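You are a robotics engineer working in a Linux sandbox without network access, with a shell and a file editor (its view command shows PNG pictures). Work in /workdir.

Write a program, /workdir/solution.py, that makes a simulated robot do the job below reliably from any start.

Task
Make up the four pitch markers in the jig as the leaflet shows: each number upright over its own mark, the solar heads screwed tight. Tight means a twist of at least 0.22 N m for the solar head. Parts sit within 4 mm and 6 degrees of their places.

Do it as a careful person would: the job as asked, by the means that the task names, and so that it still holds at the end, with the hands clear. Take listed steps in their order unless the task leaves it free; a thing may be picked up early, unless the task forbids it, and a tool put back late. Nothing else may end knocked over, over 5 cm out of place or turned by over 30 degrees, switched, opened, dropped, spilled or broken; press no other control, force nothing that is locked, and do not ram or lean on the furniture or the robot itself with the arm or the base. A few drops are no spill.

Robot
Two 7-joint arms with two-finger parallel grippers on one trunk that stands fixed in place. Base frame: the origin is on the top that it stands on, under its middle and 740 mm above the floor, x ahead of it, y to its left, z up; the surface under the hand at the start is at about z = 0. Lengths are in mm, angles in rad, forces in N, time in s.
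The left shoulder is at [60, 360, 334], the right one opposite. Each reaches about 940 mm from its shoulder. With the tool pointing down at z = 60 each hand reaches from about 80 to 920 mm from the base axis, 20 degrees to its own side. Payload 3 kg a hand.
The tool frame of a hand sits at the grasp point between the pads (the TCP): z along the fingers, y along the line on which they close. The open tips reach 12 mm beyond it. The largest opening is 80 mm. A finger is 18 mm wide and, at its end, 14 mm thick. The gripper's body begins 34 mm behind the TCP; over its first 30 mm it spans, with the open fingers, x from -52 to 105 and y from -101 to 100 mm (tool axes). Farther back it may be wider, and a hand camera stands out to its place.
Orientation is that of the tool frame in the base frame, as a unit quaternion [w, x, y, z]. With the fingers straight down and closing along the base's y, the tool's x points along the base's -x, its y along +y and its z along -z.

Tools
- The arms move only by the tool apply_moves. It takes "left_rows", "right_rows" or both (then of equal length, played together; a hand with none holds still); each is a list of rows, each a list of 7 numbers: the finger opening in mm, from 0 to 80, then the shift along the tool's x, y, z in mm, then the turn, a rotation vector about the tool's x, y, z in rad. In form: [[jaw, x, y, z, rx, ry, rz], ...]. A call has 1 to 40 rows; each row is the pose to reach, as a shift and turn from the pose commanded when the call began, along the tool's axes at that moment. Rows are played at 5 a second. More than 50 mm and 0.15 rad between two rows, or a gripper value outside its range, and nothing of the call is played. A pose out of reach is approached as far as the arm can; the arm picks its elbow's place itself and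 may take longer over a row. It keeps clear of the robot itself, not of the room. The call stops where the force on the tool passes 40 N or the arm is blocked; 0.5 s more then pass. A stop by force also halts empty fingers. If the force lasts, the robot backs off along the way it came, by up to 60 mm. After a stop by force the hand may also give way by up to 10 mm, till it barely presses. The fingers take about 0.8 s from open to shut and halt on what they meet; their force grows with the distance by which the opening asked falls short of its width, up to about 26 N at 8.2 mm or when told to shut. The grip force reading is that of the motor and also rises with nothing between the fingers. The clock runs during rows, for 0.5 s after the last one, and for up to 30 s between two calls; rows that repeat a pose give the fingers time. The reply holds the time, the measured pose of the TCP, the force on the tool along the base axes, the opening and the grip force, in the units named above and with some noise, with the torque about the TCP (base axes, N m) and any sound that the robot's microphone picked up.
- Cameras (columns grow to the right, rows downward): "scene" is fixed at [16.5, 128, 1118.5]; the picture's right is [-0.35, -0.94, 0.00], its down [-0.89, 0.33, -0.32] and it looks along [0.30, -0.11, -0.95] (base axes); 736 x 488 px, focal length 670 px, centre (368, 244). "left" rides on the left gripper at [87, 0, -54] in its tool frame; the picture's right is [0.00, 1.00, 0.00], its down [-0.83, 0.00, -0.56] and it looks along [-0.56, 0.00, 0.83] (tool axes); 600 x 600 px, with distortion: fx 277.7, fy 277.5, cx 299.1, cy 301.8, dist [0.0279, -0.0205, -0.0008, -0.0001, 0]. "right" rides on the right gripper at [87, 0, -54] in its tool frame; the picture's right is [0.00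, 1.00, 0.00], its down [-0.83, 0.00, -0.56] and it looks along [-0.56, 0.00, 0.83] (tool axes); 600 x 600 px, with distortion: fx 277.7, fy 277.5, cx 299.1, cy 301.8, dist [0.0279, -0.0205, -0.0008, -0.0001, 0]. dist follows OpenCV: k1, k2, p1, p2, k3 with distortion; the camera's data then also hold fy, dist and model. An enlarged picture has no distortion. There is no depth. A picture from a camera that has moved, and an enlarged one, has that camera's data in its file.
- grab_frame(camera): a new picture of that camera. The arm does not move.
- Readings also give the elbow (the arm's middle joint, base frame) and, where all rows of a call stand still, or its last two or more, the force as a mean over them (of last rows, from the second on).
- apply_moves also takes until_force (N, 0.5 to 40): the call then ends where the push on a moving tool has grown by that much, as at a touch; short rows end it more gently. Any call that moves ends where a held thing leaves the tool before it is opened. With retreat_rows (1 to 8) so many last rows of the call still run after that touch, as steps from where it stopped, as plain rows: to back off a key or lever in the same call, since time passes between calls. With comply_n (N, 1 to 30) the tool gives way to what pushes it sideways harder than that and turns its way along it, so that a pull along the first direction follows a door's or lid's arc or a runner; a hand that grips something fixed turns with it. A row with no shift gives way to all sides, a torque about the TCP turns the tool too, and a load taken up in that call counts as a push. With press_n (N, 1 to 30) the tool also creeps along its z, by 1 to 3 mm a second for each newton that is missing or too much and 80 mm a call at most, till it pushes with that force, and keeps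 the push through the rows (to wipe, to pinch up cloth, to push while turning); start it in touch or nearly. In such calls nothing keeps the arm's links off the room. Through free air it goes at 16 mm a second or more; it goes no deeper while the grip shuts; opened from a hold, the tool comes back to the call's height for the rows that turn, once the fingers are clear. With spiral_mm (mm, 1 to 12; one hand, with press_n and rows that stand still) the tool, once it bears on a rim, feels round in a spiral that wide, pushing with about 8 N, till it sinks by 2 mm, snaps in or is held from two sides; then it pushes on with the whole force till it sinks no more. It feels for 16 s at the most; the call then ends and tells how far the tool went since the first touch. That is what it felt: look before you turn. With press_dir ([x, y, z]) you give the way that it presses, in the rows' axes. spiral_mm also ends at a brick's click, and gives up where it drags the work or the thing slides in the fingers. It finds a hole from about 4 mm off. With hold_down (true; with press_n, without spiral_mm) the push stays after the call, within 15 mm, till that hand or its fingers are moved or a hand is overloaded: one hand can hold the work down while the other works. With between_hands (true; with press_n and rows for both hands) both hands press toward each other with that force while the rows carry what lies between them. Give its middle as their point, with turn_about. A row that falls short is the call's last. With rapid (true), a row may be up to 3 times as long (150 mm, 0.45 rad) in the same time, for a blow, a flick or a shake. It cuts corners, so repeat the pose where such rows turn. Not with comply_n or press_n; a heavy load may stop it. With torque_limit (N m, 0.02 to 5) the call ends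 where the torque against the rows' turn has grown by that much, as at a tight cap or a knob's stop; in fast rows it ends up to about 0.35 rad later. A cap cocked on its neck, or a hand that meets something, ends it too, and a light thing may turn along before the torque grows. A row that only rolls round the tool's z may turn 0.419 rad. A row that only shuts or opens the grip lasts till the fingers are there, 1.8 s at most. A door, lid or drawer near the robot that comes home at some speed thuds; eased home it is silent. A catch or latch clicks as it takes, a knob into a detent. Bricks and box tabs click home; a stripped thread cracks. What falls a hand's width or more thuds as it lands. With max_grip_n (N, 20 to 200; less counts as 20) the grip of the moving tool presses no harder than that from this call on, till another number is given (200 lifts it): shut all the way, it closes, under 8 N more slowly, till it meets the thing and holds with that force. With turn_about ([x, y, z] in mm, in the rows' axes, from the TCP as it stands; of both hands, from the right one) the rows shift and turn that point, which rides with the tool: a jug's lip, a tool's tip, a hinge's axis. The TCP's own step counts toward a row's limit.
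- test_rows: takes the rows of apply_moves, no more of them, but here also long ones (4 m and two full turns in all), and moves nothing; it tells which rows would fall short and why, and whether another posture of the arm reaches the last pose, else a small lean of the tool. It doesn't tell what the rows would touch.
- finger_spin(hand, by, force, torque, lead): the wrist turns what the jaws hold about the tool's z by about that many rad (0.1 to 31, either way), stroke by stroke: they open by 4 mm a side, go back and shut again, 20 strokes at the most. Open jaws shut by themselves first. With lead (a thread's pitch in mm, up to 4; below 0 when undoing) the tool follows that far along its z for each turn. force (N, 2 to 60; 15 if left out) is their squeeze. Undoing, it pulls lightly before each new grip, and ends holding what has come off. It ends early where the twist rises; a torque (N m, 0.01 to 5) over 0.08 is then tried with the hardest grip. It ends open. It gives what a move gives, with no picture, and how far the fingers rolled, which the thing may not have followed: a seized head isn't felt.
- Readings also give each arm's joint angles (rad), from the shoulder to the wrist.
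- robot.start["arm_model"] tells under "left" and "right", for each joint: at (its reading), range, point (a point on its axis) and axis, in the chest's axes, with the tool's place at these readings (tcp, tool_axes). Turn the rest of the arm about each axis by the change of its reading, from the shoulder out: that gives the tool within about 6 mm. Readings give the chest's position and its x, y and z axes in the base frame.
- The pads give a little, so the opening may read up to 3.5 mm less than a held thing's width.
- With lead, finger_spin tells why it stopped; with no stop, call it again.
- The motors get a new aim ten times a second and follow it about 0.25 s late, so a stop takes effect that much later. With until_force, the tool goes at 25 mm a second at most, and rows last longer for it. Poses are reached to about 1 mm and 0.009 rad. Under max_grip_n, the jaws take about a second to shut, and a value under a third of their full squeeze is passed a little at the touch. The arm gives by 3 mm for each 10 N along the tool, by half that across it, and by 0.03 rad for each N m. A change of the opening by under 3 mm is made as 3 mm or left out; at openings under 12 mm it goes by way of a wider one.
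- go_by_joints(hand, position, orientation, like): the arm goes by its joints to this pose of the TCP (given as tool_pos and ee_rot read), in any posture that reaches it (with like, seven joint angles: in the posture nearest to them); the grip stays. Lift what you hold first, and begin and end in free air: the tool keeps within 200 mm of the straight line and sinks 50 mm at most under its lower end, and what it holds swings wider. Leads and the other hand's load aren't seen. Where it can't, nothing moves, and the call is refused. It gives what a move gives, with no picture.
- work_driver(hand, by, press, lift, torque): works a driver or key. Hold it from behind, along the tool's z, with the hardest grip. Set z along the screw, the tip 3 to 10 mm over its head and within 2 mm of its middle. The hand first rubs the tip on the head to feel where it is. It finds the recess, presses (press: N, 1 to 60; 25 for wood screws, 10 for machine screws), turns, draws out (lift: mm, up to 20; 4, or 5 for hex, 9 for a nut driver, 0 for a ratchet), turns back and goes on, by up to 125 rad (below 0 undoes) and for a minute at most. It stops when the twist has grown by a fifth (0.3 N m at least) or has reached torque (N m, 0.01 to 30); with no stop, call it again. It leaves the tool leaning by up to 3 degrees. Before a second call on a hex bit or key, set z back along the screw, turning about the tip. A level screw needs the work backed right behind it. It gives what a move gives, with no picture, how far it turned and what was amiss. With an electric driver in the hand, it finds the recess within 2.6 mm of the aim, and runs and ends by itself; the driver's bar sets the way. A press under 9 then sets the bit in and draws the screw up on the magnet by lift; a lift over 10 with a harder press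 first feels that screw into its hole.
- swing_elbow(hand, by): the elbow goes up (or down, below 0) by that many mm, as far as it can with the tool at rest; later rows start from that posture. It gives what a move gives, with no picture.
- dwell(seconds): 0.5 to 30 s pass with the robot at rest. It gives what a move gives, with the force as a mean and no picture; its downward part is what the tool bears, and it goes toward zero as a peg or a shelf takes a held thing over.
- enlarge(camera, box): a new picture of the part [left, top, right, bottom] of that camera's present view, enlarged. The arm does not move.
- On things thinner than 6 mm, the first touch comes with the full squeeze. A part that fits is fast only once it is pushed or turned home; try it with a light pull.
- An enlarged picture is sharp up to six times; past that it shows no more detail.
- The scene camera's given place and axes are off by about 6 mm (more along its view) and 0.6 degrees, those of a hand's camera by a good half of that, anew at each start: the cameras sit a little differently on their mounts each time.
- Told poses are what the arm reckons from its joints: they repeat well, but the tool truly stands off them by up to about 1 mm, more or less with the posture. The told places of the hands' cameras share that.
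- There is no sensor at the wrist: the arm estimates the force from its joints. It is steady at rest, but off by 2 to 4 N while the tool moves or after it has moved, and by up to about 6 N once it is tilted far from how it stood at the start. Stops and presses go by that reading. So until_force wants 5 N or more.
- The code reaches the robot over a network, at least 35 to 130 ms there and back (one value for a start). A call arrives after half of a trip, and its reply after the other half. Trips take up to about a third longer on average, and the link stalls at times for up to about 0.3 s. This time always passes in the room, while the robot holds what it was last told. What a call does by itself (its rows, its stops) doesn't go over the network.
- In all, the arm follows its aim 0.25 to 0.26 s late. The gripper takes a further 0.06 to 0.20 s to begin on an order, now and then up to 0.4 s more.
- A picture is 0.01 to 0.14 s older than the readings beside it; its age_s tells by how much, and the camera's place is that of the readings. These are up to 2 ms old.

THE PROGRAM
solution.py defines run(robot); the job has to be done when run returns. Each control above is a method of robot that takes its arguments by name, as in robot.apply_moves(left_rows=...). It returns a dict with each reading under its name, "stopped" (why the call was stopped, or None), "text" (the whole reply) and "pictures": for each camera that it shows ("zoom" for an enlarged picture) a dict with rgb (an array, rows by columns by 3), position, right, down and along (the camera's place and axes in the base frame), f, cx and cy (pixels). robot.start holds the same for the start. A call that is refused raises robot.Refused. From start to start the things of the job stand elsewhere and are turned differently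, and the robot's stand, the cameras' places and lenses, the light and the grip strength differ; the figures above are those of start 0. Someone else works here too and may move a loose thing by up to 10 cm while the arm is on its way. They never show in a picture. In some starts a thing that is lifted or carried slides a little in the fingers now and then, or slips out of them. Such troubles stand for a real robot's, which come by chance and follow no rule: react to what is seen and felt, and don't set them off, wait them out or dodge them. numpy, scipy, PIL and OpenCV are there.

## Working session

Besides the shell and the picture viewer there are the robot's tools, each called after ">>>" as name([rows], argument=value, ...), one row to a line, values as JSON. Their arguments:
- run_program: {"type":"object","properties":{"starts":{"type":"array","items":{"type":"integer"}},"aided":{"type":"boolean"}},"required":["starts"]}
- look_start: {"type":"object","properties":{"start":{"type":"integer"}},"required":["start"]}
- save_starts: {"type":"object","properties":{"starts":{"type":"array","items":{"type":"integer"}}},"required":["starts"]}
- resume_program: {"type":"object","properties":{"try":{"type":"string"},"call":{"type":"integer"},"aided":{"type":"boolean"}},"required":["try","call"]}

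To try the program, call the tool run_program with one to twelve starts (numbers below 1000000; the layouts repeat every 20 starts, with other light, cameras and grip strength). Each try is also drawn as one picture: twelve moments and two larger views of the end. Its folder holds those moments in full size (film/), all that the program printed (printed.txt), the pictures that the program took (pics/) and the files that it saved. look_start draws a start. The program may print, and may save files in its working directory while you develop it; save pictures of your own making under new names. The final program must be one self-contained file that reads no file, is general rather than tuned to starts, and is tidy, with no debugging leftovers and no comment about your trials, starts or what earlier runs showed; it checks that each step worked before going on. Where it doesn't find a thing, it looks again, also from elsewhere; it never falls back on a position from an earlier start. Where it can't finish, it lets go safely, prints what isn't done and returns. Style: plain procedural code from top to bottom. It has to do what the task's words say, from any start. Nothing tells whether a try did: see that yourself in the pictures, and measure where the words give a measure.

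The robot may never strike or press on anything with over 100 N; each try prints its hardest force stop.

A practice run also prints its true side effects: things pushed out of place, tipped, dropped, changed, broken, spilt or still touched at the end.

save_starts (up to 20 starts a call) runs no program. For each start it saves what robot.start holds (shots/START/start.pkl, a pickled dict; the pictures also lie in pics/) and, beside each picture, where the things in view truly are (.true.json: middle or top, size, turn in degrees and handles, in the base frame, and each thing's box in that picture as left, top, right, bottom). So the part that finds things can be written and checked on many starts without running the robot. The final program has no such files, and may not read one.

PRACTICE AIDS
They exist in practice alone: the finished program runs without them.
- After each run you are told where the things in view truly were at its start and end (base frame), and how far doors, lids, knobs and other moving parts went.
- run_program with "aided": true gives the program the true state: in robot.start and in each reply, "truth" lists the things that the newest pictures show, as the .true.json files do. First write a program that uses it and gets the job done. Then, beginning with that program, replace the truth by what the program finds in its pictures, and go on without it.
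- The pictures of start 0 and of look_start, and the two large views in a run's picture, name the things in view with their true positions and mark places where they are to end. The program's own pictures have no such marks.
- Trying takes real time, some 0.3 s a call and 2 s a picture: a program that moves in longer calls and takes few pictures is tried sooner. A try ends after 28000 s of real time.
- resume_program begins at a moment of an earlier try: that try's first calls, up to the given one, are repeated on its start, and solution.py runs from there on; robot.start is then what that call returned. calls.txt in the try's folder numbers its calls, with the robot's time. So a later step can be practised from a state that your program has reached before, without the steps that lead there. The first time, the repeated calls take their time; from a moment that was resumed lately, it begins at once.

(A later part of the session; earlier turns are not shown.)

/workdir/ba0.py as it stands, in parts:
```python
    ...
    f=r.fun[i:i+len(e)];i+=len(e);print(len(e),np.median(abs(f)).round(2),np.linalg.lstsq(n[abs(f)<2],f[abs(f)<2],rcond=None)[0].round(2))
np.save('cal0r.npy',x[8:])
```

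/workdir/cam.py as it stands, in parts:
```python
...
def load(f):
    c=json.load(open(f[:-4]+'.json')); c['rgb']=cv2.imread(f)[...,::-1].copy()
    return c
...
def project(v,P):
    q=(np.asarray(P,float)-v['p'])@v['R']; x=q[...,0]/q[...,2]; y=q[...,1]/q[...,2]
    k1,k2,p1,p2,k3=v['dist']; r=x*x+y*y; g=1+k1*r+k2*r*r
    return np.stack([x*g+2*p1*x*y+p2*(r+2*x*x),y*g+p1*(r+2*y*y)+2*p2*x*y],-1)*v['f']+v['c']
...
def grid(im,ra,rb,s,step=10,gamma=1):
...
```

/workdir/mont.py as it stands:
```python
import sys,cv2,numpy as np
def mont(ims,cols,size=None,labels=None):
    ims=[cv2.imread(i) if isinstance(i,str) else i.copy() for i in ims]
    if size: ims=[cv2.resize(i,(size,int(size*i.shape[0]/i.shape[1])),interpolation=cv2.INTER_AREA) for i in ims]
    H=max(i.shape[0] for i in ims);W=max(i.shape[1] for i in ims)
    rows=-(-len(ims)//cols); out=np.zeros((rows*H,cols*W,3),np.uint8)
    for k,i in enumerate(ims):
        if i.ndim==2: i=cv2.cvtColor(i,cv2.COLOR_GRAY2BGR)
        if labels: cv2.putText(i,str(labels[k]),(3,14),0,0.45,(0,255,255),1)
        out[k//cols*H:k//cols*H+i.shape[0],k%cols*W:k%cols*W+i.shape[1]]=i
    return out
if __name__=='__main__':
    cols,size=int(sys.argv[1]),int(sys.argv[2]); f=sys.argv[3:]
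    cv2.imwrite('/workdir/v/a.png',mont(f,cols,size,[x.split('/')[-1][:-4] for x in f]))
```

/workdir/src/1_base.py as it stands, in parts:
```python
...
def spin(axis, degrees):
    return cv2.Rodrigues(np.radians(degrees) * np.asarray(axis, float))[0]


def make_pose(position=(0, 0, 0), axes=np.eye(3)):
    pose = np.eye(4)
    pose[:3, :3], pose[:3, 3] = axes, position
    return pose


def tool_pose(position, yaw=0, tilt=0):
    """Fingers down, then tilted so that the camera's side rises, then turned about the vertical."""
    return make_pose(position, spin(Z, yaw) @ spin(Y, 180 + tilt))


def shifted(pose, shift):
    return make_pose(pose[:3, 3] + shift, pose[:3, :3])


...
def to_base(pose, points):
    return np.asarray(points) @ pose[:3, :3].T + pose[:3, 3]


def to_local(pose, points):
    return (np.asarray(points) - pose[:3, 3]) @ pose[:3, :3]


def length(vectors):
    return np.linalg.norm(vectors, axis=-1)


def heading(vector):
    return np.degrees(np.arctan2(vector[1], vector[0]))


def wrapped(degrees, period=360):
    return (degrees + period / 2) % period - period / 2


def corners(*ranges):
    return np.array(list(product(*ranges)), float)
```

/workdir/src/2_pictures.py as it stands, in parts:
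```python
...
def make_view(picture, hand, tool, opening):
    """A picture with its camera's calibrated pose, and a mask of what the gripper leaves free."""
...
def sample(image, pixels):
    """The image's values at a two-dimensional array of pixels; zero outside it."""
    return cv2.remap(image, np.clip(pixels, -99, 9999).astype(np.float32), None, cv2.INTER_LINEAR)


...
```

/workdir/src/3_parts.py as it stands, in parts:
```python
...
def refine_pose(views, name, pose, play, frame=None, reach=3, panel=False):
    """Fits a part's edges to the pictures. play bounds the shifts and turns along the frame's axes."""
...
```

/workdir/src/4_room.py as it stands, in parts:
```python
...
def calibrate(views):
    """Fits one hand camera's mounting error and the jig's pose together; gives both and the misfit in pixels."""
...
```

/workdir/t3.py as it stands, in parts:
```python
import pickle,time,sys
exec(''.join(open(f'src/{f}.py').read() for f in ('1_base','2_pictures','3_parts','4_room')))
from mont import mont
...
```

View /workdir/start0/pics/000_scene.png

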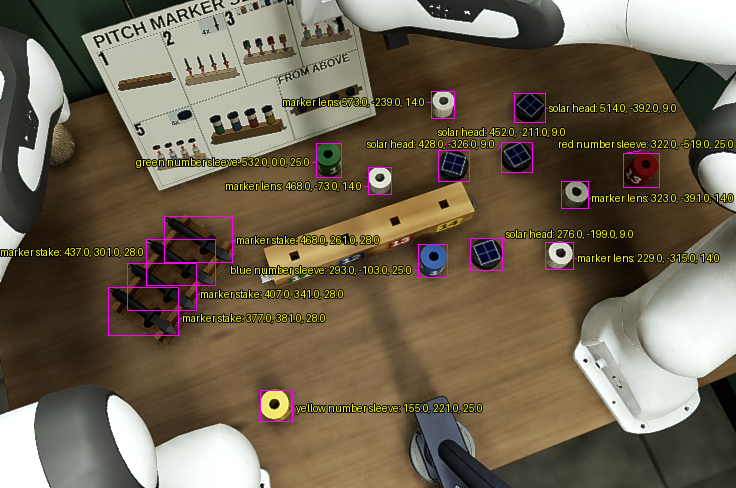

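```bash
cd /workdir && ls runs shots/0 shots/0/pics; python3 -c "
import pickle,json
s=pickle.load(open('shots/0/start.pkl','rb'))
print(s.keys()); 
import pprint; print(s['arm_model'])
print(open('shots/0/pics/000_scene.true.json').read()[:3000] if __import__('os').path.exists('shots/0/pics/000_scene.true.json') else '')
"; cat map.py stats.py cam.py
```

```text
runs:
002_start0
003_start0
004_start0
005_start0
006_start0
007_start1
007_start10
007_start11
007_start13
007_start14
007_start15
007_start17
007_start2
007_start3
007_start5
007_start7
007_start8
008_start0
009_start0

shots/0:
pics
start.pkl

shots/0/pics:
000_left.json
000_left.png
000_left.true.json
000_right.json
000_right.png
000_right.true.json
000_scene.json
000_scene.png
000_scene.true.json
dict_keys(['stopped', 'text', 'time_s', 'left_tool_pos', 'left_ee_rot', 'left_wrist_force', 'left_torque', 'left_gripper_width', 'left_grip_force', 'left_joint angles', 'left_elbow', 'right_tool_pos', 'right_ee_rot', 'right_wrist_force', 'right_torque', 'right_gripper_width', 'right_grip_force', 'right_joint angles', 'right_elbow', 'chest position', 'chest axes', 'pictures', 'arm_model'])
{'left': {'at': [-0.11903, -0.21345, 0.00052, 2.25723, -0.00035, 1.09938, -0.11833], 'range': [[-2.86234, 2.86234], [-1.72788, 1.72788], [-2.86234, 2.86234], [0.10472, 3.03687], [-2.86234, 2.86234], [-0.57596, 3.12414], [-3.64774, 2.07694]], 'point': [[60.0, 360.0, 0.0], [60.0, 360.0, 0.0], [-6.4, 352.0, 308.9], [73.6, 361.6, 326.3], [450.4, 406.5, 224.8], [450.4, 406.5, 224.8], [537.6, 416.9, 117.7]], 'axis': [[0.0, 0.0, -1.0], [-0.1188, 0.9929, 0.0], [0.2103, 0.0252, -0.9773], [-0.1183, 0.993, 0.0001], [-0.8839, -0.1054, 0.4556], [-0.1182, 0.993, 0.0005], [0.0016, -0.0003, 1.0]], 'slides': [False, False, False, False, False, False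, False], 'tcp': [537.4, 417.0, 17.7], 'tool_axes': [[-1.0, -0.0002, 0.0016], [-0.0002, 1.0, 0.0003], [-0.0016, 0.0003, -1.0]]}, 'right': {'at': [0.4023, 0.09058, 0.08639, 1.9237, -0.00908, 1.12574, 0.49079], 'range': [[-2.86234, 2.86234], [-1.72788, 1.72788], [-2.86234, 2.86234], [0.10472, 3.03687], [-2.86234, 2.86234], [-0.57596, 3.12414], [-3.64774, 2.07694]], 'point': [[60.0, -360.0, 0.0], [60.0, -360.0, 0.0], [86.3, -348.8, 314.7], [158.9, -310.2, 307.3], [496.1, -130.2, 217.1], [496.1, -130.2, 217.1], [573.9, -88.6, 110.3]], 'axis': [[0.0, 0.0, 1.0], [-0.3916, 0.9202, 0.0], [0.0833, 0.0354, 0.9959], [-0.4691, 0.8831, 0.0078], [0.7962, 0.4268, -0.4289], [-0.4726, 0.8813, -0.0004], [0.0017, 0.0005, -1.0]], 'slides': [False, False, False, False, False, False, False], 'tcp': [574.0, -88.6, 10.3], 'tool_axes': [[-1.0, -0.0014, -0.0017], [-0.0014, 1.0, 0.0005], [0.0017, 0.0005, -1.0]]}}
{"time_s": 0.0, "things": [{"name": "marker stake", "centre": [377.0, 381.0, 28.0], "size": [38.0, 38.0, 142.0], "yaw": -53.0, "tilt": 90, "foot_top_z": [9.0, 47.0], "box": [108, 287, 178, 335]}, {"name": "green number sleeve", "centre": [532.0, 0.0, 25.0], "size": [44.0, 44.0, 50.0], "yaw": 60.0, "tilt": 0, "foot_top_z": [0.0, 50.0], "box": [316, 143, 341, 177]}, {"name": "marker lens", "centre": [323.0, -391.0, 14.0], "size": [40.0, 40.0, 28.0], "yaw": -91.0, "tilt": 0, "foot_top_z": [0.0, 28.0], "box": [561, 181, 588, 208]}, {"name": "marker stake", "centre": [407.0, 341.0, 28.0], "size": [38.0, 38.0, 142.0], "yaw": -53.0, "tilt": 90, "foot_top_z": [9.0, 47.0], "box": [127, 263, 196, 310]}, {"name": "blue number sleeve", "centre": [293.0, -103.0, 25.0], "size": [44.0, 44.0, 50.0], "yaw": -79.0, "tilt": 0, "foot_top_z": [0.0, 50.0], "box": [418, 244, 447, 277]}, {"name": "marker lens",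 "centre": [468.0, -73.0, 14.0], "size": [40.0, 40.0, 28.0], "yaw": 126.0, "tilt": 0, "foot_top_z": [0.0, 28.0], "box": [368, 167, 391, 194]}, {"name": "marker stake", "centre": [437.0, 301.0, 28.0], "size": [38.0, 38.0, 142.0], "yaw": -53.0, "tilt": 90, "foot_top_z": [9.0, 47.0], "box": [146, 239, 215, 285]}, {"name": "red number sleeve", "centre": [322.0, -519.0, 25.0], "size": [44.0, 44.0, 50.0], "yaw": 80.0, "tilt": 0, "foot_top_z": [0.0, 50.0], "box": [623, 153, 659, 187]}, {"name": "marker lens", "centre": [229.0, -315.0, 14.0], "size": [40.0, 40.0, 28.0], "yaw": -81.0, "tilt": 0, "foot_top_z": [0.0, 28.0], "box": [545, 242, 573, 269]}, {"name": "marker stake", "centre": [468.0, 261.0, 28.0], "size": [38.0, 38.0, 142.0], "yaw": -53.0, "tilt": 90, "foot_top_z": [9.0, 47.0], "box": [164, 216, 232, 262]}, {"name": "yellow number sleeve", "centre": [155.0, 221.0, 25.0], "size": [44.0, 44.0, 50.0], "yaw": -131.0, "tilt": 0, "foot_top_z": [0.0, 50.0], "box": [260, 390, 292, 421]}, {"name": "marker lens", "centre": [573.0, -239.0, 14.0], "size": [40.0, 40.0, 28.0], "yaw": 72.0, "tilt": 0, "foot_top_z": [0.0, 28.0], "box": [431, 91, 454, 118]}, {"name": "solar head", "centre": [276.0, -199.0, 9.0], "size": [54.0, 54.0, 18.0], "yaw": 90.0, "tilt": 0, "foot_top_z": [0.0, 18.0], "box": [470, 238, 502, 270]}, {"name": "solar head", "centre": [452.0, -211.0, 9.0], "size": [54.0, 54.0, 18.0], "yaw": -128.0, "tilt": 0, "foot_top_z": [0.0, 18.0], "box": [438, 150, 469, 181]}, {"name": "solar head", "centre": [428.0, -326.0, 9.0], "size": [54.0, 54.0, 18.0], "yaw": 99.0, "tilt": 0, "foot_top_z": [0.0, 18.0], "box": [501, 142, 532, 172]}, {"name": "solar head", "centre": [514.0, -392.0, 9.0], "size": [54.0, 54.0, 18.0], "yaw": 24.0, "tilt": 0, "foot_top_z": [0.0, 18.0], "box": [514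, 93, 545, 122]}]}
import json,pickle,numpy as np,cv2
im=np.full((900,1400,3),255,np.uint8)
def px(p): return int(700-p[1]),int(800-p[0])
col={'stake':(0,0,0),'sleeve':(0,160,0),'lens':(0,140,255),'head':(255,0,0),'leaflet':(0,0,255)}
for b in (360,-360):
    for r in (80,275,795): cv2.circle(im,px((60,b)),r,(180,180,180))
cv2.circle(im,px((0,0)),55,(180,180,180))
gaps=[]
for i in range(20):
    T={}
    for c in ['scene','left','right']:
        for t in json.load(open(f'shots/{i}/pics/000_{c}.true.json'))['things']: T[(t['name'],tuple(t['centre']))]=t
    for t in T.values():
        c=col[t['name'].split()[-1]];cv2.circle(im,px(t['centre']),4,c,-1);cv2.putText(im,str(i),px(t['centre']),0,0.35,c)
    P=np.array([t['centre'][:2] for t in T.values() if 'stake' not in t['name']]);d=np.linalg.norm(P[:,None]-P,axis=2)+np.eye(len(P))*1e3;gaps.append(round(d.min()))
print(gaps)
cv2.imwrite('v/a.png',im)
import json,pickle,numpy as np
allt={}
for i in range(20):
    s=pickle.load(open(f'shots/{i}/start.pkl','rb'))
    T={}
    for c in ['scene','left','right']:
        d=json.load(open(f'shots/{i}/pics/000_{c}.true.json'))
        for t in d['things']: T[(t['name'],tuple(t['centre']))]=t
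    st=sorted([t for t in T.values() if 'stake' in t['name']],key=lambda t:t['centre'][1])
    am=s['arm_model']
    print(i,len(T),'st',st[0]['centre'][:2],st[-1]['centre'][:2],st[0]['yaw'],'L',s['left_tool_pos'],'R',s['right_tool_pos'],am['left']['point'][0],s['chest position'], round(s['pictures']['left']['f']),round(s['pictures']['right']['f']))
    for t in T.values(): allt.setdefault(t['name'].split()[-1],[]).append(t['centre']+t['size']+[t['tilt']])
for k,v in allt.items():
    v=np.array(v);print(k,len(v),v.min(0),v.max(0))
import json,cv2,numpy as np
from scipy.spatial.transform import Rotation as Rot
def load(f):
    c=json.load(open(f[:-4]+'.json')); c['rgb']=cv2.imread(f)[...,::-1].copy()
    return c
def view(c,cal=np.zeros(6)):
    R=np.array([c['right'],c['down'],c['along']]).T
    R=Rot.from_matrix(R).as_matrix()
    return dict(rgb=c['rgb'],p=np.array(c['position'])+R@cal[:3],R=R@Rot.from_rotvec(cal[3:]).as_matrix(),f=np.array([c['f'],c.get('fy',c['f'])]),c=np.array([c['cx'],c['cy']]),dist=np.array(c.get('dist',np.zeros(5)),float))
def project(v,P):
    q=(np.asarray(P,float)-v['p'])@v['R']; x=q[...,0]/q[...,2]; y=q[...,1]/q[...,2]
    k1,k2,p1,p2,k3=v['dist']; r=x*x+y*y; g=1+k1*r+k2*r*r
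    return np.stack([x*g+2*p1*x*y+p2*(r+2*x*x),y*g+p1*(r+2*y*y)+2*p2*x*y],-1)*v['f']+v['c']
def rect(v,o,a,b,ra,rb,s):
    A=np.arange(ra[0],ra[1],s);B=np.arange(rb[0],rb[1],s)
    P=np.array(o,float)+A[None,:,None]*np.array(a,float)+B[:,None,None]*np.array(b,float)
    u=project(v,P).astype(np.float32)
    return cv2.remap(v['rgb'],u[...,0],u[...,1],cv2.INTER_CUBIC)
def grid(im,ra,rb,s,step=10,gamma=1):
    im=(255*(im[...,::-1]/255.)**gamma).astype(np.uint8).copy(); o=im.copy()
    for a in range(-(-ra[0]//step)*step,ra[1],step):
        x=int(round((a-ra[0])/s)); cv2.line(o,(x,0),(x,im.shape[0]),(0,255,255),1); 
        if a%(2*step)==0: cv2.putText(im,str(a),(x,10),0,0.35,(255,255,255));cv2.putText(o,str(a),(x,10),0,0.35,(255,255,255))
    for b in range(-(-rb[0]//step)*step,rb[1],step):
        y=int(round((b-rb[0])/s)); cv2.line(o,(0,y),(im.shape[1],y),(0,255,255),1)
        if b%(2*step)==0: cv2.putText(im,str(b),(0,y),0,0.35,(255,255,255));cv2.putText(o,str(b),(0,y),0,0.35,(255,255,255))
    return cv2.addWeighted(im,0.75,o,0.25,0)
```

```bash
cd /workdir && ls runs/004_start0/pics/*.png runs/005_start0/pics/*.png | grep -v 000_ | xargs python3 mont.py 6 250; head -c 700 runs/005_start0/pics/$(ls runs/005_start0/pics | grep zoom.json | head -1); echo; head -30 runs/005_start0/calls.txt | cut -c1-200
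```

```text
{"position": [206.4, -102.4, 100.0], "right": [0.0006, 1.0, 0.0024], "down": [0.8294, -0.0018, 0.5587], "along": [0.5587, 0.0017, -0.8294], "f": 556.4, "cx": 298.0, "cy": 83.6, "age_s": 0.045}
1 2.7 s go_by_joints
2 2.8 s test_rows
3 2.9 s test_rows
4 3.1 s test_rows
5 3.2 s test_rows
6 4.5 s go_by_joints
7 6.7 s go_by_joints
8 8.0 s apply_moves
9 9.8 s apply_moves
10 10.8 s apply_moves
11 12.8 s apply_moves
12 15.1 s apply_moves
13 20.4 s go_by_joints
14 21.4 s apply_moves
15 21.6 s grab_frame
16 25.0 s apply_moves
17 25.1 s grab_frame
18 26.3 s apply_moves
19 27.7 s apply_moves
20 27.8 s grab_frame
21 29.1 s apply_moves
22 33.4 s go_by_joints
23 34.4 s apply_moves
24 36.8 s go_by_joints
25 36.9 s grab_frame
26 38.5 s apply_moves
27 38.7 s grab_frame
28 40.3 s apply_moves
29 41.4 s apply_moves
30 43.1 s apply_moves
```

View /workdir/v/a.png

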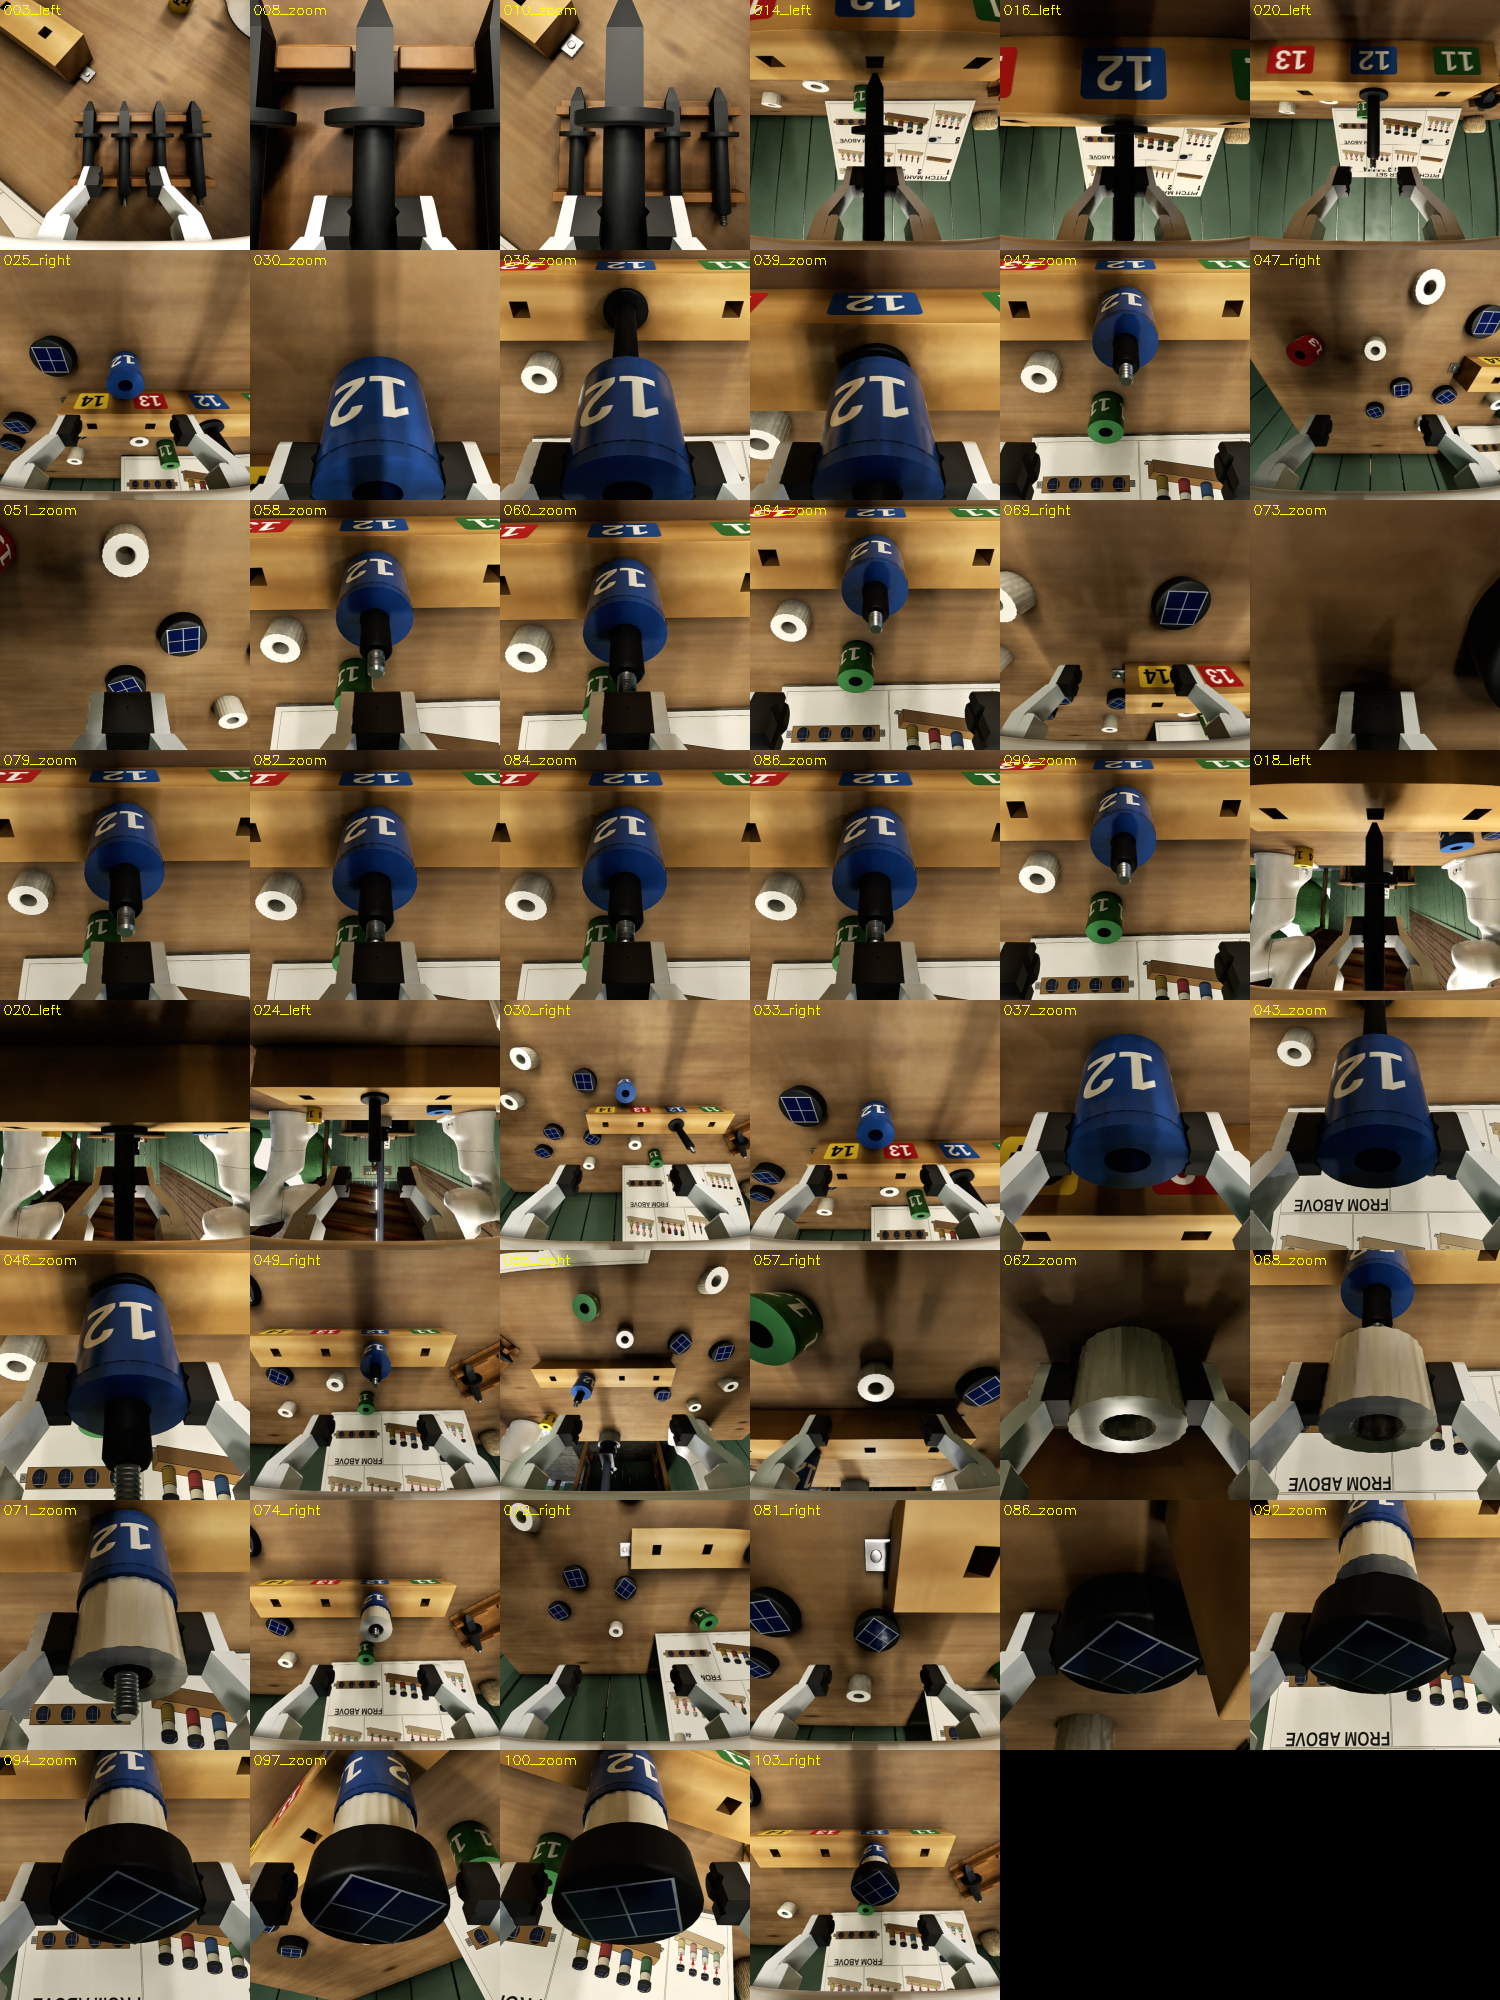

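```bash
cd /workdir && cat > src/5_arm.py <<'EOF'
# ---------------------------------------------------------------- reach and clearance

def arm_frames(hand, angles):
    """The tool's pose at these joint angles, and a point on and the direction of each joint's axis."""
    model = world.robot.start["arm_model"][hand]
    moved, points, axes = make_pose(world.reading["chest position"]), [], []
    for axis, point, change in zip(np.array(model["axis"]), model["point"], np.subtract(angles, model["at"])):
        points.append(to_base(moved, point))
        axes.append(moved[:3, :3] @ axis)
        turn = cv2.Rodrigues(axis * change)[0]
        moved = moved @ make_pose(point - turn @ point, turn)
    return moved @ make_pose(model["tcp"], np.transpose(model["tool_axes"])), np.array(points), np.array(axes)


def shoulder(hand):
    return np.add(world.reading["chest position"], world.robot.start["arm_model"][hand]["point"][0])


def solve_arm(hand, pose, near=None):
    """Joint angles, elbow up, that reach a pose with some range to spare; None if there are none."""
    low, high = np.transpose(world.robot.start["arm_model"][hand]["range"]) + [[0.05], [-0.05]]
    low[3] = 0.75
    if near is None:
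        bearing = heading(to_base(pose, -150 * Z) - shoulder(hand))
        roll = wrapped(SIDE[hand] * (heading(pose[:3, 1]) - 90 - bearing) + 45) - 45
        near = np.radians([-SIDE[hand] * bearing, 0, 0, 125, 0, 55, roll])
    angles, free = np.array(near, float), [0, 1, 3, 4, 5, 6]
    for _ in range(30):
        reached, points, axes = arm_frames(hand, angles)
        miss = np.r_[(pose - reached)[:3, 3] / 300, cv2.Rodrigues(pose[:3, :3] @ reached[:3, :3].T)[0][:, 0]]
        if abs(miss).max() < 2e-3:
            return angles
        slopes = np.r_[np.cross(axes, reached[:3, 3] - points).T / 300, axes.T][:, free]
        step = np.linalg.solve(slopes.T @ slopes + 1e-3 * np.eye(6), slopes.T @ miss)
        angles[free] += step * min(1, 0.4 / (abs(step).max() + 1e-9))
        angles = np.clip(angles, low, high)
    return None


def box_skin(*ranges):
    """Points about 7 mm apart on the faces of a box."""
    points = corners(*(np.linspace(low, high, 2 * int(abs(high - low) / 14 + 0.7) + 1) for low, high in ranges))
    return points[np.isclose(points[:, :, None], ranges).any((1, 2))]


PALM = np.vstack([box_skin((-20, 20), (-101, 101), (-62, -34)), box_skin((-28, 28), (-96, 96), (-100, -62))[::2],
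                  box_skin((-55, -31), (-16, 16), (-87, -45)), box_skin((75, 110), (-16, 16), (-88, -48)),
                  box_skin((28, 90), (-14, 14), (-112, -92))])
FINGER = np.vstack([box_skin((-9, 9), (0, 14), (-14, 12)), box_skin((-11, 11), (6, 27), (-34, -20))])


def arm_balls(hand, angles):
    """Balls, as rows of middle and radius, that cover the arm from the shoulder to the gripper."""
    pose, points, axes = arm_frames(hand, angles)
    links = ((points[1], points[2], 66), (points[3], points[4], 72), (points[4] - 70 * axes[5], points[4] + 70 * axes[5], 56),
             (to_base(pose, -140 * Z), to_base(pose, -250 * Z), 52))
    return np.vstack([np.linspace((*start, radius), (*end, radius), 8) for start, end, radius in links])


def solid(pose, *half):
    """A box with three half sizes, or a cylinder with a radius and half a height."""
    return Record(pose=pose, half=half)


def distance(body, points):
    local = abs(to_local(body.pose, points))
    if len(body.half) == 2:
        local = np.stack([length(local[..., :2]), local[..., 2]], -1)
    return length(np.maximum(local - body.half, 0)) + np.minimum((local - body.half).max(-1), 0)


def profile(name):
    """A part as cylinders: radius, low end and high end."""
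    return STAKE if name == "stake" else [(RADIUS[name], -HALF[name], HALF[name])]


def part_solids(parts):
    return [solid(part.pose @ make_pose((low + high) / 2 * Z), radius, (high - low) / 2)
            for part in parts for radius, low, high in profile(part.name)]


def part_points(name):
    ring = np.array([spin(Z, angle)[:, 0] for angle in range(0, 360, 30)])
    return np.vstack([radius * ring + z * Z for radius, *ends in profile(name) for z in np.linspace(*ends, 4)])


def obstacles(hand, without=None):
    """What a hand has to keep off. Things that are known only roughly are given some room."""
    found = [solid(make_pose(-500 * Z), 2000, 2000, 500),
             solid(world.jig @ make_pose(-25 * Z), 30, 180, 25),
             solid(world.jig @ make_pose(-50 * Z), 12, 202, 8),
             solid(world.jig @ make_pose(935 * X), 500, 2000, 2000),
             solid(world.jig @ make_pose(-1300 * Y), 2000, 500, 2000),
             solid(world.leaflet @ make_pose(axes=LEAN) @ make_pose(150 * Z), 12, 220, 162),
             solid(make_pose((-72, 0, 430), spin(Y, -12)), 40, 400),
             solid(make_pose((15, 0, 55)), 68, 55, 62)]
    found += [solid(make_pose(shoulder(side) * (1, 1, 0) - 40 * X), 120, 100, 20) for side in HANDS]
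    found += [solid(make_pose(shoulder(side) * (1, 1, 0)), 78, 400) for side in HANDS]
    balls = arm_balls(OTHER[hand], joint_angles(OTHER[hand]))[::2]
    found += [solid(make_pose(ball[:3]), ball[3] + 10, ball[3]) for ball in balls]
    found.append(solid(tool(OTHER[hand]) @ make_pose((25, 0, -50)), 100, 115, 75))
    return found + part_solids(part for part in world.loose + world.fitted if part is not without)


def clearance(hand, angles, opening, bodies, load=None):
    """The least distance from the forearm, the hand and its load to the bodies."""
    finger = FINGER + opening / 2 * Y
    points = [PALM, finger, finger * (1, -1, 1)] + ([to_base(load.hold, part_points(load.name))] if load else [])
    pose = arm_frames(hand, angles)[0]
    points, balls = to_base(pose, np.vstack(points)), arm_balls(hand, angles)[7:]
    probes, least = np.vstack([balls, (*to_base(pose, -40 * Z), 170)]), 40
    for body in bodies:
        gaps = distance(body, probes[:, :3]) - probes[:, 3]
        least = min(least, gaps[:-1].min())
        if gaps[-1] < least:
            least = min(least, distance(body, points).min())
    return least


def between(start, end, count):
    """So many poses along the straight way from one pose to another, the last one included."""
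    turn = cv2.Rodrigues(start[:3, :3].T @ end[:3, :3])[0]
    return [make_pose(start[:3, 3] + share * (end - start)[:3, 3], start[:3, :3] @ cv2.Rodrigues(turn * share)[0])
            for share in np.arange(1, count + 1) / count]


def gap(start, end):
    """How far apart two poses are, in mm and in degrees."""
    return length((end - start)[:3, 3]), np.degrees(np.linalg.norm(cv2.Rodrigues(start[:3, :3].T @ end[:3, :3])[0]))


def follow(hand, poses, near=None):
    """Joint angles in small steps along the straight way through the poses; None if the arm can't follow it."""
    steps, way = poses[:1], []
    for start, end in zip(poses, poses[1:]):
        steps += between(start, end, int(max(np.divide(gap(start, end), (20, 10)))) + 1)
    for pose in steps:
        near = solve_arm(hand, pose, near)
        if near is None:
            return None
        way.append(near)
    return way


def least_clearance(hand, way, opening, bodies, load=None):
    """The least clearance along a way; below zero where there is no way or it is blocked."""
    least = 40 if way else -1
    for angles in way or ():
        least = min(least, clearance(hand, angles, opening, bodies, load))
        if least < 0:
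            break
    return least


EOF
cat > src/6_move.py <<'EOF'
# ---------------------------------------------------------------- moving

def tool(hand):
    axes = Rotation.from_quat(np.roll(world.reading[hand + "_ee_rot"], -1)).as_matrix()
    return make_pose(world.reading[hand + "_tool_pos"], axes)


def joint_angles(hand):
    return np.array(world.reading[hand + "_joint angles"])


def width(hand):
    return world.reading[hand + "_gripper_width"]


def act(control, **arguments):
    """Works one of the robot's controls and keeps its readings; gives the reason if it was stopped."""
    try:
        reply = control(**arguments)
    except world.robot.Refused as refusal:
        raise Setback(f"a move was refused: {refusal}") from None
    world.reading.update(reply)
    for hand, load in world.load.items():
        if load and width(hand) < 6:
            world.load[hand] = None
            world.lost = tool(hand)[:3, 3] * (1, 1, 0)
            raise Setback(f"the {title(load.name)} slipped out of the fingers")
    return reply["stopped"]


def glide(hand, goal, step=30, **options):
    """Moves the tool straight to a pose, by step mm a row."""
    start = tool(hand)
    count = int(max(np.divide(gap(start, goal), (step, 7)))) + 1
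    rows = [[world.jaw[hand], *pose[:3, 3], *cv2.Rodrigues(pose[:3, :3])[0][:, 0]]
            for pose in between(np.eye(4), np.linalg.inv(start) @ goal, min(count, 39))]
    return act(world.robot.apply_moves, **{hand + "_rows": np.array(rows + rows[-1:]).tolist()}, **options)


def arrive(hand, goal, step=30, **options):
    """A straight move that has to end at its goal."""
    stopped = glide(hand, goal, step, **options)
    if max(gap(tool(hand), goal)) > 3:
        raise Setback(f"the {hand} hand fell short: {stopped or 'out of reach'}")


def settle(hand, goal):
    for _ in range(3):
        if max(gap(tool(hand), goal)) > 0.35:
            arrive(hand, goal)


def set_jaw(hand, opening):
    world.jaw[hand] = opening
    act(world.robot.apply_moves, **{hand + "_rows": [[float(opening), 0, 0, 0, 0, 0, 0]] * 2})


def raised(pose, height):
    return shifted(pose, max(height - pose[2, 3], 0) * Z)


def find_route(hand, goal):
    """A free way to a pose: the pose to rise to, and the joint angles to swing through before going down."""
    bodies, start, load = obstacles(hand), tool(hand), world.load[hand]

    def room(way):
        return least_clearance(hand, way, width(hand), bodies, load)

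    home = solve_arm(hand, tool_pose(shoulder(hand) + (360, -60 * SIDE[hand], 90)))
    for detour, height in product(([], [home]), (0, 140, 200, 260, 340, 420)):
        rise = follow(hand, [start, raised(start, height)], joint_angles(hand)) or [joint_angles(hand)]
        fall = follow(hand, [goal, raised(goal, height)]) or follow(hand, [goal])
        if not fall:
            break
        stops, swing = [rise[-1], *detour, fall[-1]], []
        for first, second in zip(stops, stops[1:]):
            swing += list(np.linspace(first, second, int((abs(second - first) @ LEVERS) / 30) + 2))
        if room(swing) > 18 and all(room(way) > min(room(way[:1]) - 1, 5) for way in (rise, fall)):
            return raised(start, height) if len(rise) > 1 else start, stops[1:]
    raise Setback(f"the {hand} arm has no free way")


def go_to(hand, goal):
    rise, stops = find_route(hand, goal)
    if gap(tool(hand), rise)[0] > 1:
        glide(hand, rise)
    for stop in stops:
        now = joint_angles(hand)
        for angles in np.linspace(now, stop, int(max(abs(stop - now) * LEVERS) / 600) + 2)[1:]:
            pose = arm_frames(hand, angles)[0]
            turn = np.roll(Rotation.from_matrix(pose[:3, :3]).as_quat(), 1)
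            stopped = act(world.robot.go_by_joints, hand=hand, position=pose[:3, 3].tolist(),
                          orientation=turn.tolist(), like=angles.tolist())
            if stopped:
                raise Setback(f"the {hand} arm was stopped: {stopped}")
    if gap(tool(hand), goal)[0] > 3:
        arrive(hand, goal)


def park(hand):
    goal = tool_pose(shoulder(hand) + (290, 130 * SIDE[hand], 110), 25 * SIDE[hand], 10)
    if gap(tool(hand), goal)[0] > 20:
        go_to(hand, goal)


def travel(hand, goal):
    """Takes a hand to a pose by a free way, with the other arm out of it."""
    park(OTHER[hand])
    go_to(hand, goal)


def look(hand):
    """A picture from the hand's camera, taken again if it comes out dark."""
    for _ in range(3):
        act(world.robot.dwell, seconds=0.5)
        picture = world.robot.grab_frame(camera=hand)["pictures"][hand]
        if np.mean(picture["rgb"]) > 40:
            break
    return make_view(picture, hand, tool(hand), width(hand))


EOF
python3 - <<'EOF'
import pickle,numpy as np,cv2
for n in (1,2,3,5,7,8,10,11,13,14,15,17):
    D=pickle.load(open(f'/workdir/runs/007_start{n}/survey.pkl','rb'))
    print(n,[(h[0],int(c['rgb'].mean()),round(float(np.percentile(abs(cv2.Laplacian(cv2.GaussianBlur(c['rgb'][...,1].astype(np.float32),(0,0),1),-1)),99.5)/c['rgb'].mean()*100))) for h,c,T in D])
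print([(h,c['position'],np.round(c['along'],2).tolist()) for h,c,T in D])
EOF
```

```text
1 [('l', 132, 23), ('r', 113, 30), ('r', 132, 25), ('r', 108, 29)]
2 [('l', 118, 19), ('r', 93, 35), ('r', 112, 31), ('r', 78, 36)]
3 [('l', 107, 30), ('r', 95, 25), ('r', 124, 22), ('r', 95, 22)]
5 [('l', 114, 25), ('r', 86, 42), ('r', 104, 36), ('r', 81, 43)]
7 [('l', 113, 22), ('r', 94, 42), ('r', 106, 35), ('r', 91, 35)]
8 [('l', 115, 27), ('r', 81, 32), ('r', 112, 31), ('r', 74, 33)]
10 [('l', 102, 43), ('r', 82, 36), ('r', 103, 32), ('r', 80, 33)]
11 [('l', 129, 21), ('r', 109, 28), ('r', 124, 26), ('r', 106, 28)]
13 [('l', 129, 26), ('r', 125, 28), ('r', 140, 25), ('r', 114, 29)]
14 [('l', 120, 28), ('r', 121, 35), ('r', 123, 31), ('r', 112, 36)]
15 [('l', 29, 22), ('r', 99, 29), ('r', 98, 29), ('r', 80, 31)]
17 [('l', 101, 23), ('r', 135, 23), ('r', 118, 20), ('r', 104, 23)]
[('left', array([517.5, 320.2, 493.3]), [0.0, -0.0, -1.0]), ('right', array([ 558.3, -319.3,  492.2]), [0.01, 0.0, -1.0]), ('right', array([323.4,   1.4, 397.3]), [0.41, -0.0, -0.91]), ('right', array([ 324.1, -329.7,  298.2]), [0.41, -0.0, -0.91])]
```

```bash
cd /workdir && cat > t5.py <<'EOF'
import glob,json
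exec(''.join(open(f'src/{f}.py').read() for f in ('1_base','2_pictures','3_parts','4_room')))
from mont import mont
import cam
world.jig=make_pose((374.3,-19.3,50));world.mount={'right':np.zeros(6)};world.cast={'right':np.zeros(3,np.float32)}
def mk(c,h,w=80):
    cam=make_pose(c['position'],np.transpose([c[x] for x in('right','down','along')]));tool=cam@np.linalg.inv(make_pose((87,0,-54),np.transpose([[0,1,0],[-.829,0,-.559],[-.559,0,.829]])))
    v=make_view(c,h,tool,w);v.tool=tool;return v
import time
V=[mk(cam.load(f),'right') for f in sorted(glob.glob('runs/003_start0/pics/*right.png'))[1:]]
world.jig=make_pose((378,-15,50),spin(Z,1))
t=time.time();m,j,e=calibrate(V);print(len(V),m.round(4),j[:3,3],heading(j[:3,0]),e,time.time()-t,np.load('cal0r.npy'))
world.mount['right']=m;world.jig=j
out=[]
v=mk(cam.load('runs/005_start0/pics/037_zoom.png'),'right',42.6)
p=refine_pose([v],'blue',shifted(make_pose(v.tool[:3,3]),-21*Z),(5,1,5,.01,.1,0),v.tool);print(to_local(v.tool,p[:3,3]))
a,z=np.meshgrid(np.radians(np.arange(100,260,0.25)),np.arange(25,-25,-0.095))
im=sample(v.rgb,project(v,to_base(p,np.stack([22*np.cos(a),22*np.sin(a),z],-1))))[...,::-1].astype(np.uint8).copy()
for k in range(0,161,10): cv2.line(im,(k*4,0),(k*4,999),(0,255,255));cv2.putText(im,str(k-80),(k*4,12),0,.4,(255,255,255))
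for k in range(0,51,5): cv2.line(im,(0,int(k/.095)),(999,int(k/.095)),(0,255,255));cv2.putText(im,str(25-k),(0,int(k/.095)),0,.4,(255,255,255))
out.append(im)
for f,n,w,d in (('037','blue',42.6,21),('068','lens',39.5,4),('092','head',53,5)):
    v=mk(cam.load(f'runs/005_start0/pics/{f}_zoom.png'),'right',w)
    p=refine_pose([v],n,shifted(make_pose(v.tool[:3,3]),-d*Z),(5,1,5,.01,.1,0),v.tool);print(n,to_local(v.tool,p[:3,3]),p[:3,2])
    g=np.stack([*np.meshgrid(np.arange(-32,32,.1),np.arange(-28,28,.1)),np.full((560,640),HALF[n])],-1)
    out.append(cam.grid(sample(v.rgb,project(v,to_base(p,g))),(-32,32),(-28,28),.1,5,0.5))
cv2.imwrite('v/a.png',mont(out,2))
EOF
python3 t5.py
```

```text
12 [-1.7052e+00 -1.9221e+00  5.7815e+00 -7.5000e-03 -2.0000e-04  4.7000e-03] [374.39955638 -19.26206399  50.33112442] -0.06889952434258478 0.4779347743289648 0.34709739685058594 [-1.67812507e+00 -1.69282572e+00  5.72928096e+00 -6.81644253e-03
 -5.80824302e-05  2.45522152e-03]
[ 0.58950528 -0.72413561 20.03474213]
blue [ 0.58950528 -0.72413561 20.03474213] [0.00221768 0.00144695 0.99999647]
lens [ 1.72945157 -0.53128373  2.82577381] [-6.29759168e-03 -5.41007750e-04  9.99979971e-01]
head [-0.55755112 -0.80009752  4.62460293] [-0.00354518  0.0012295   0.99999288]
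```

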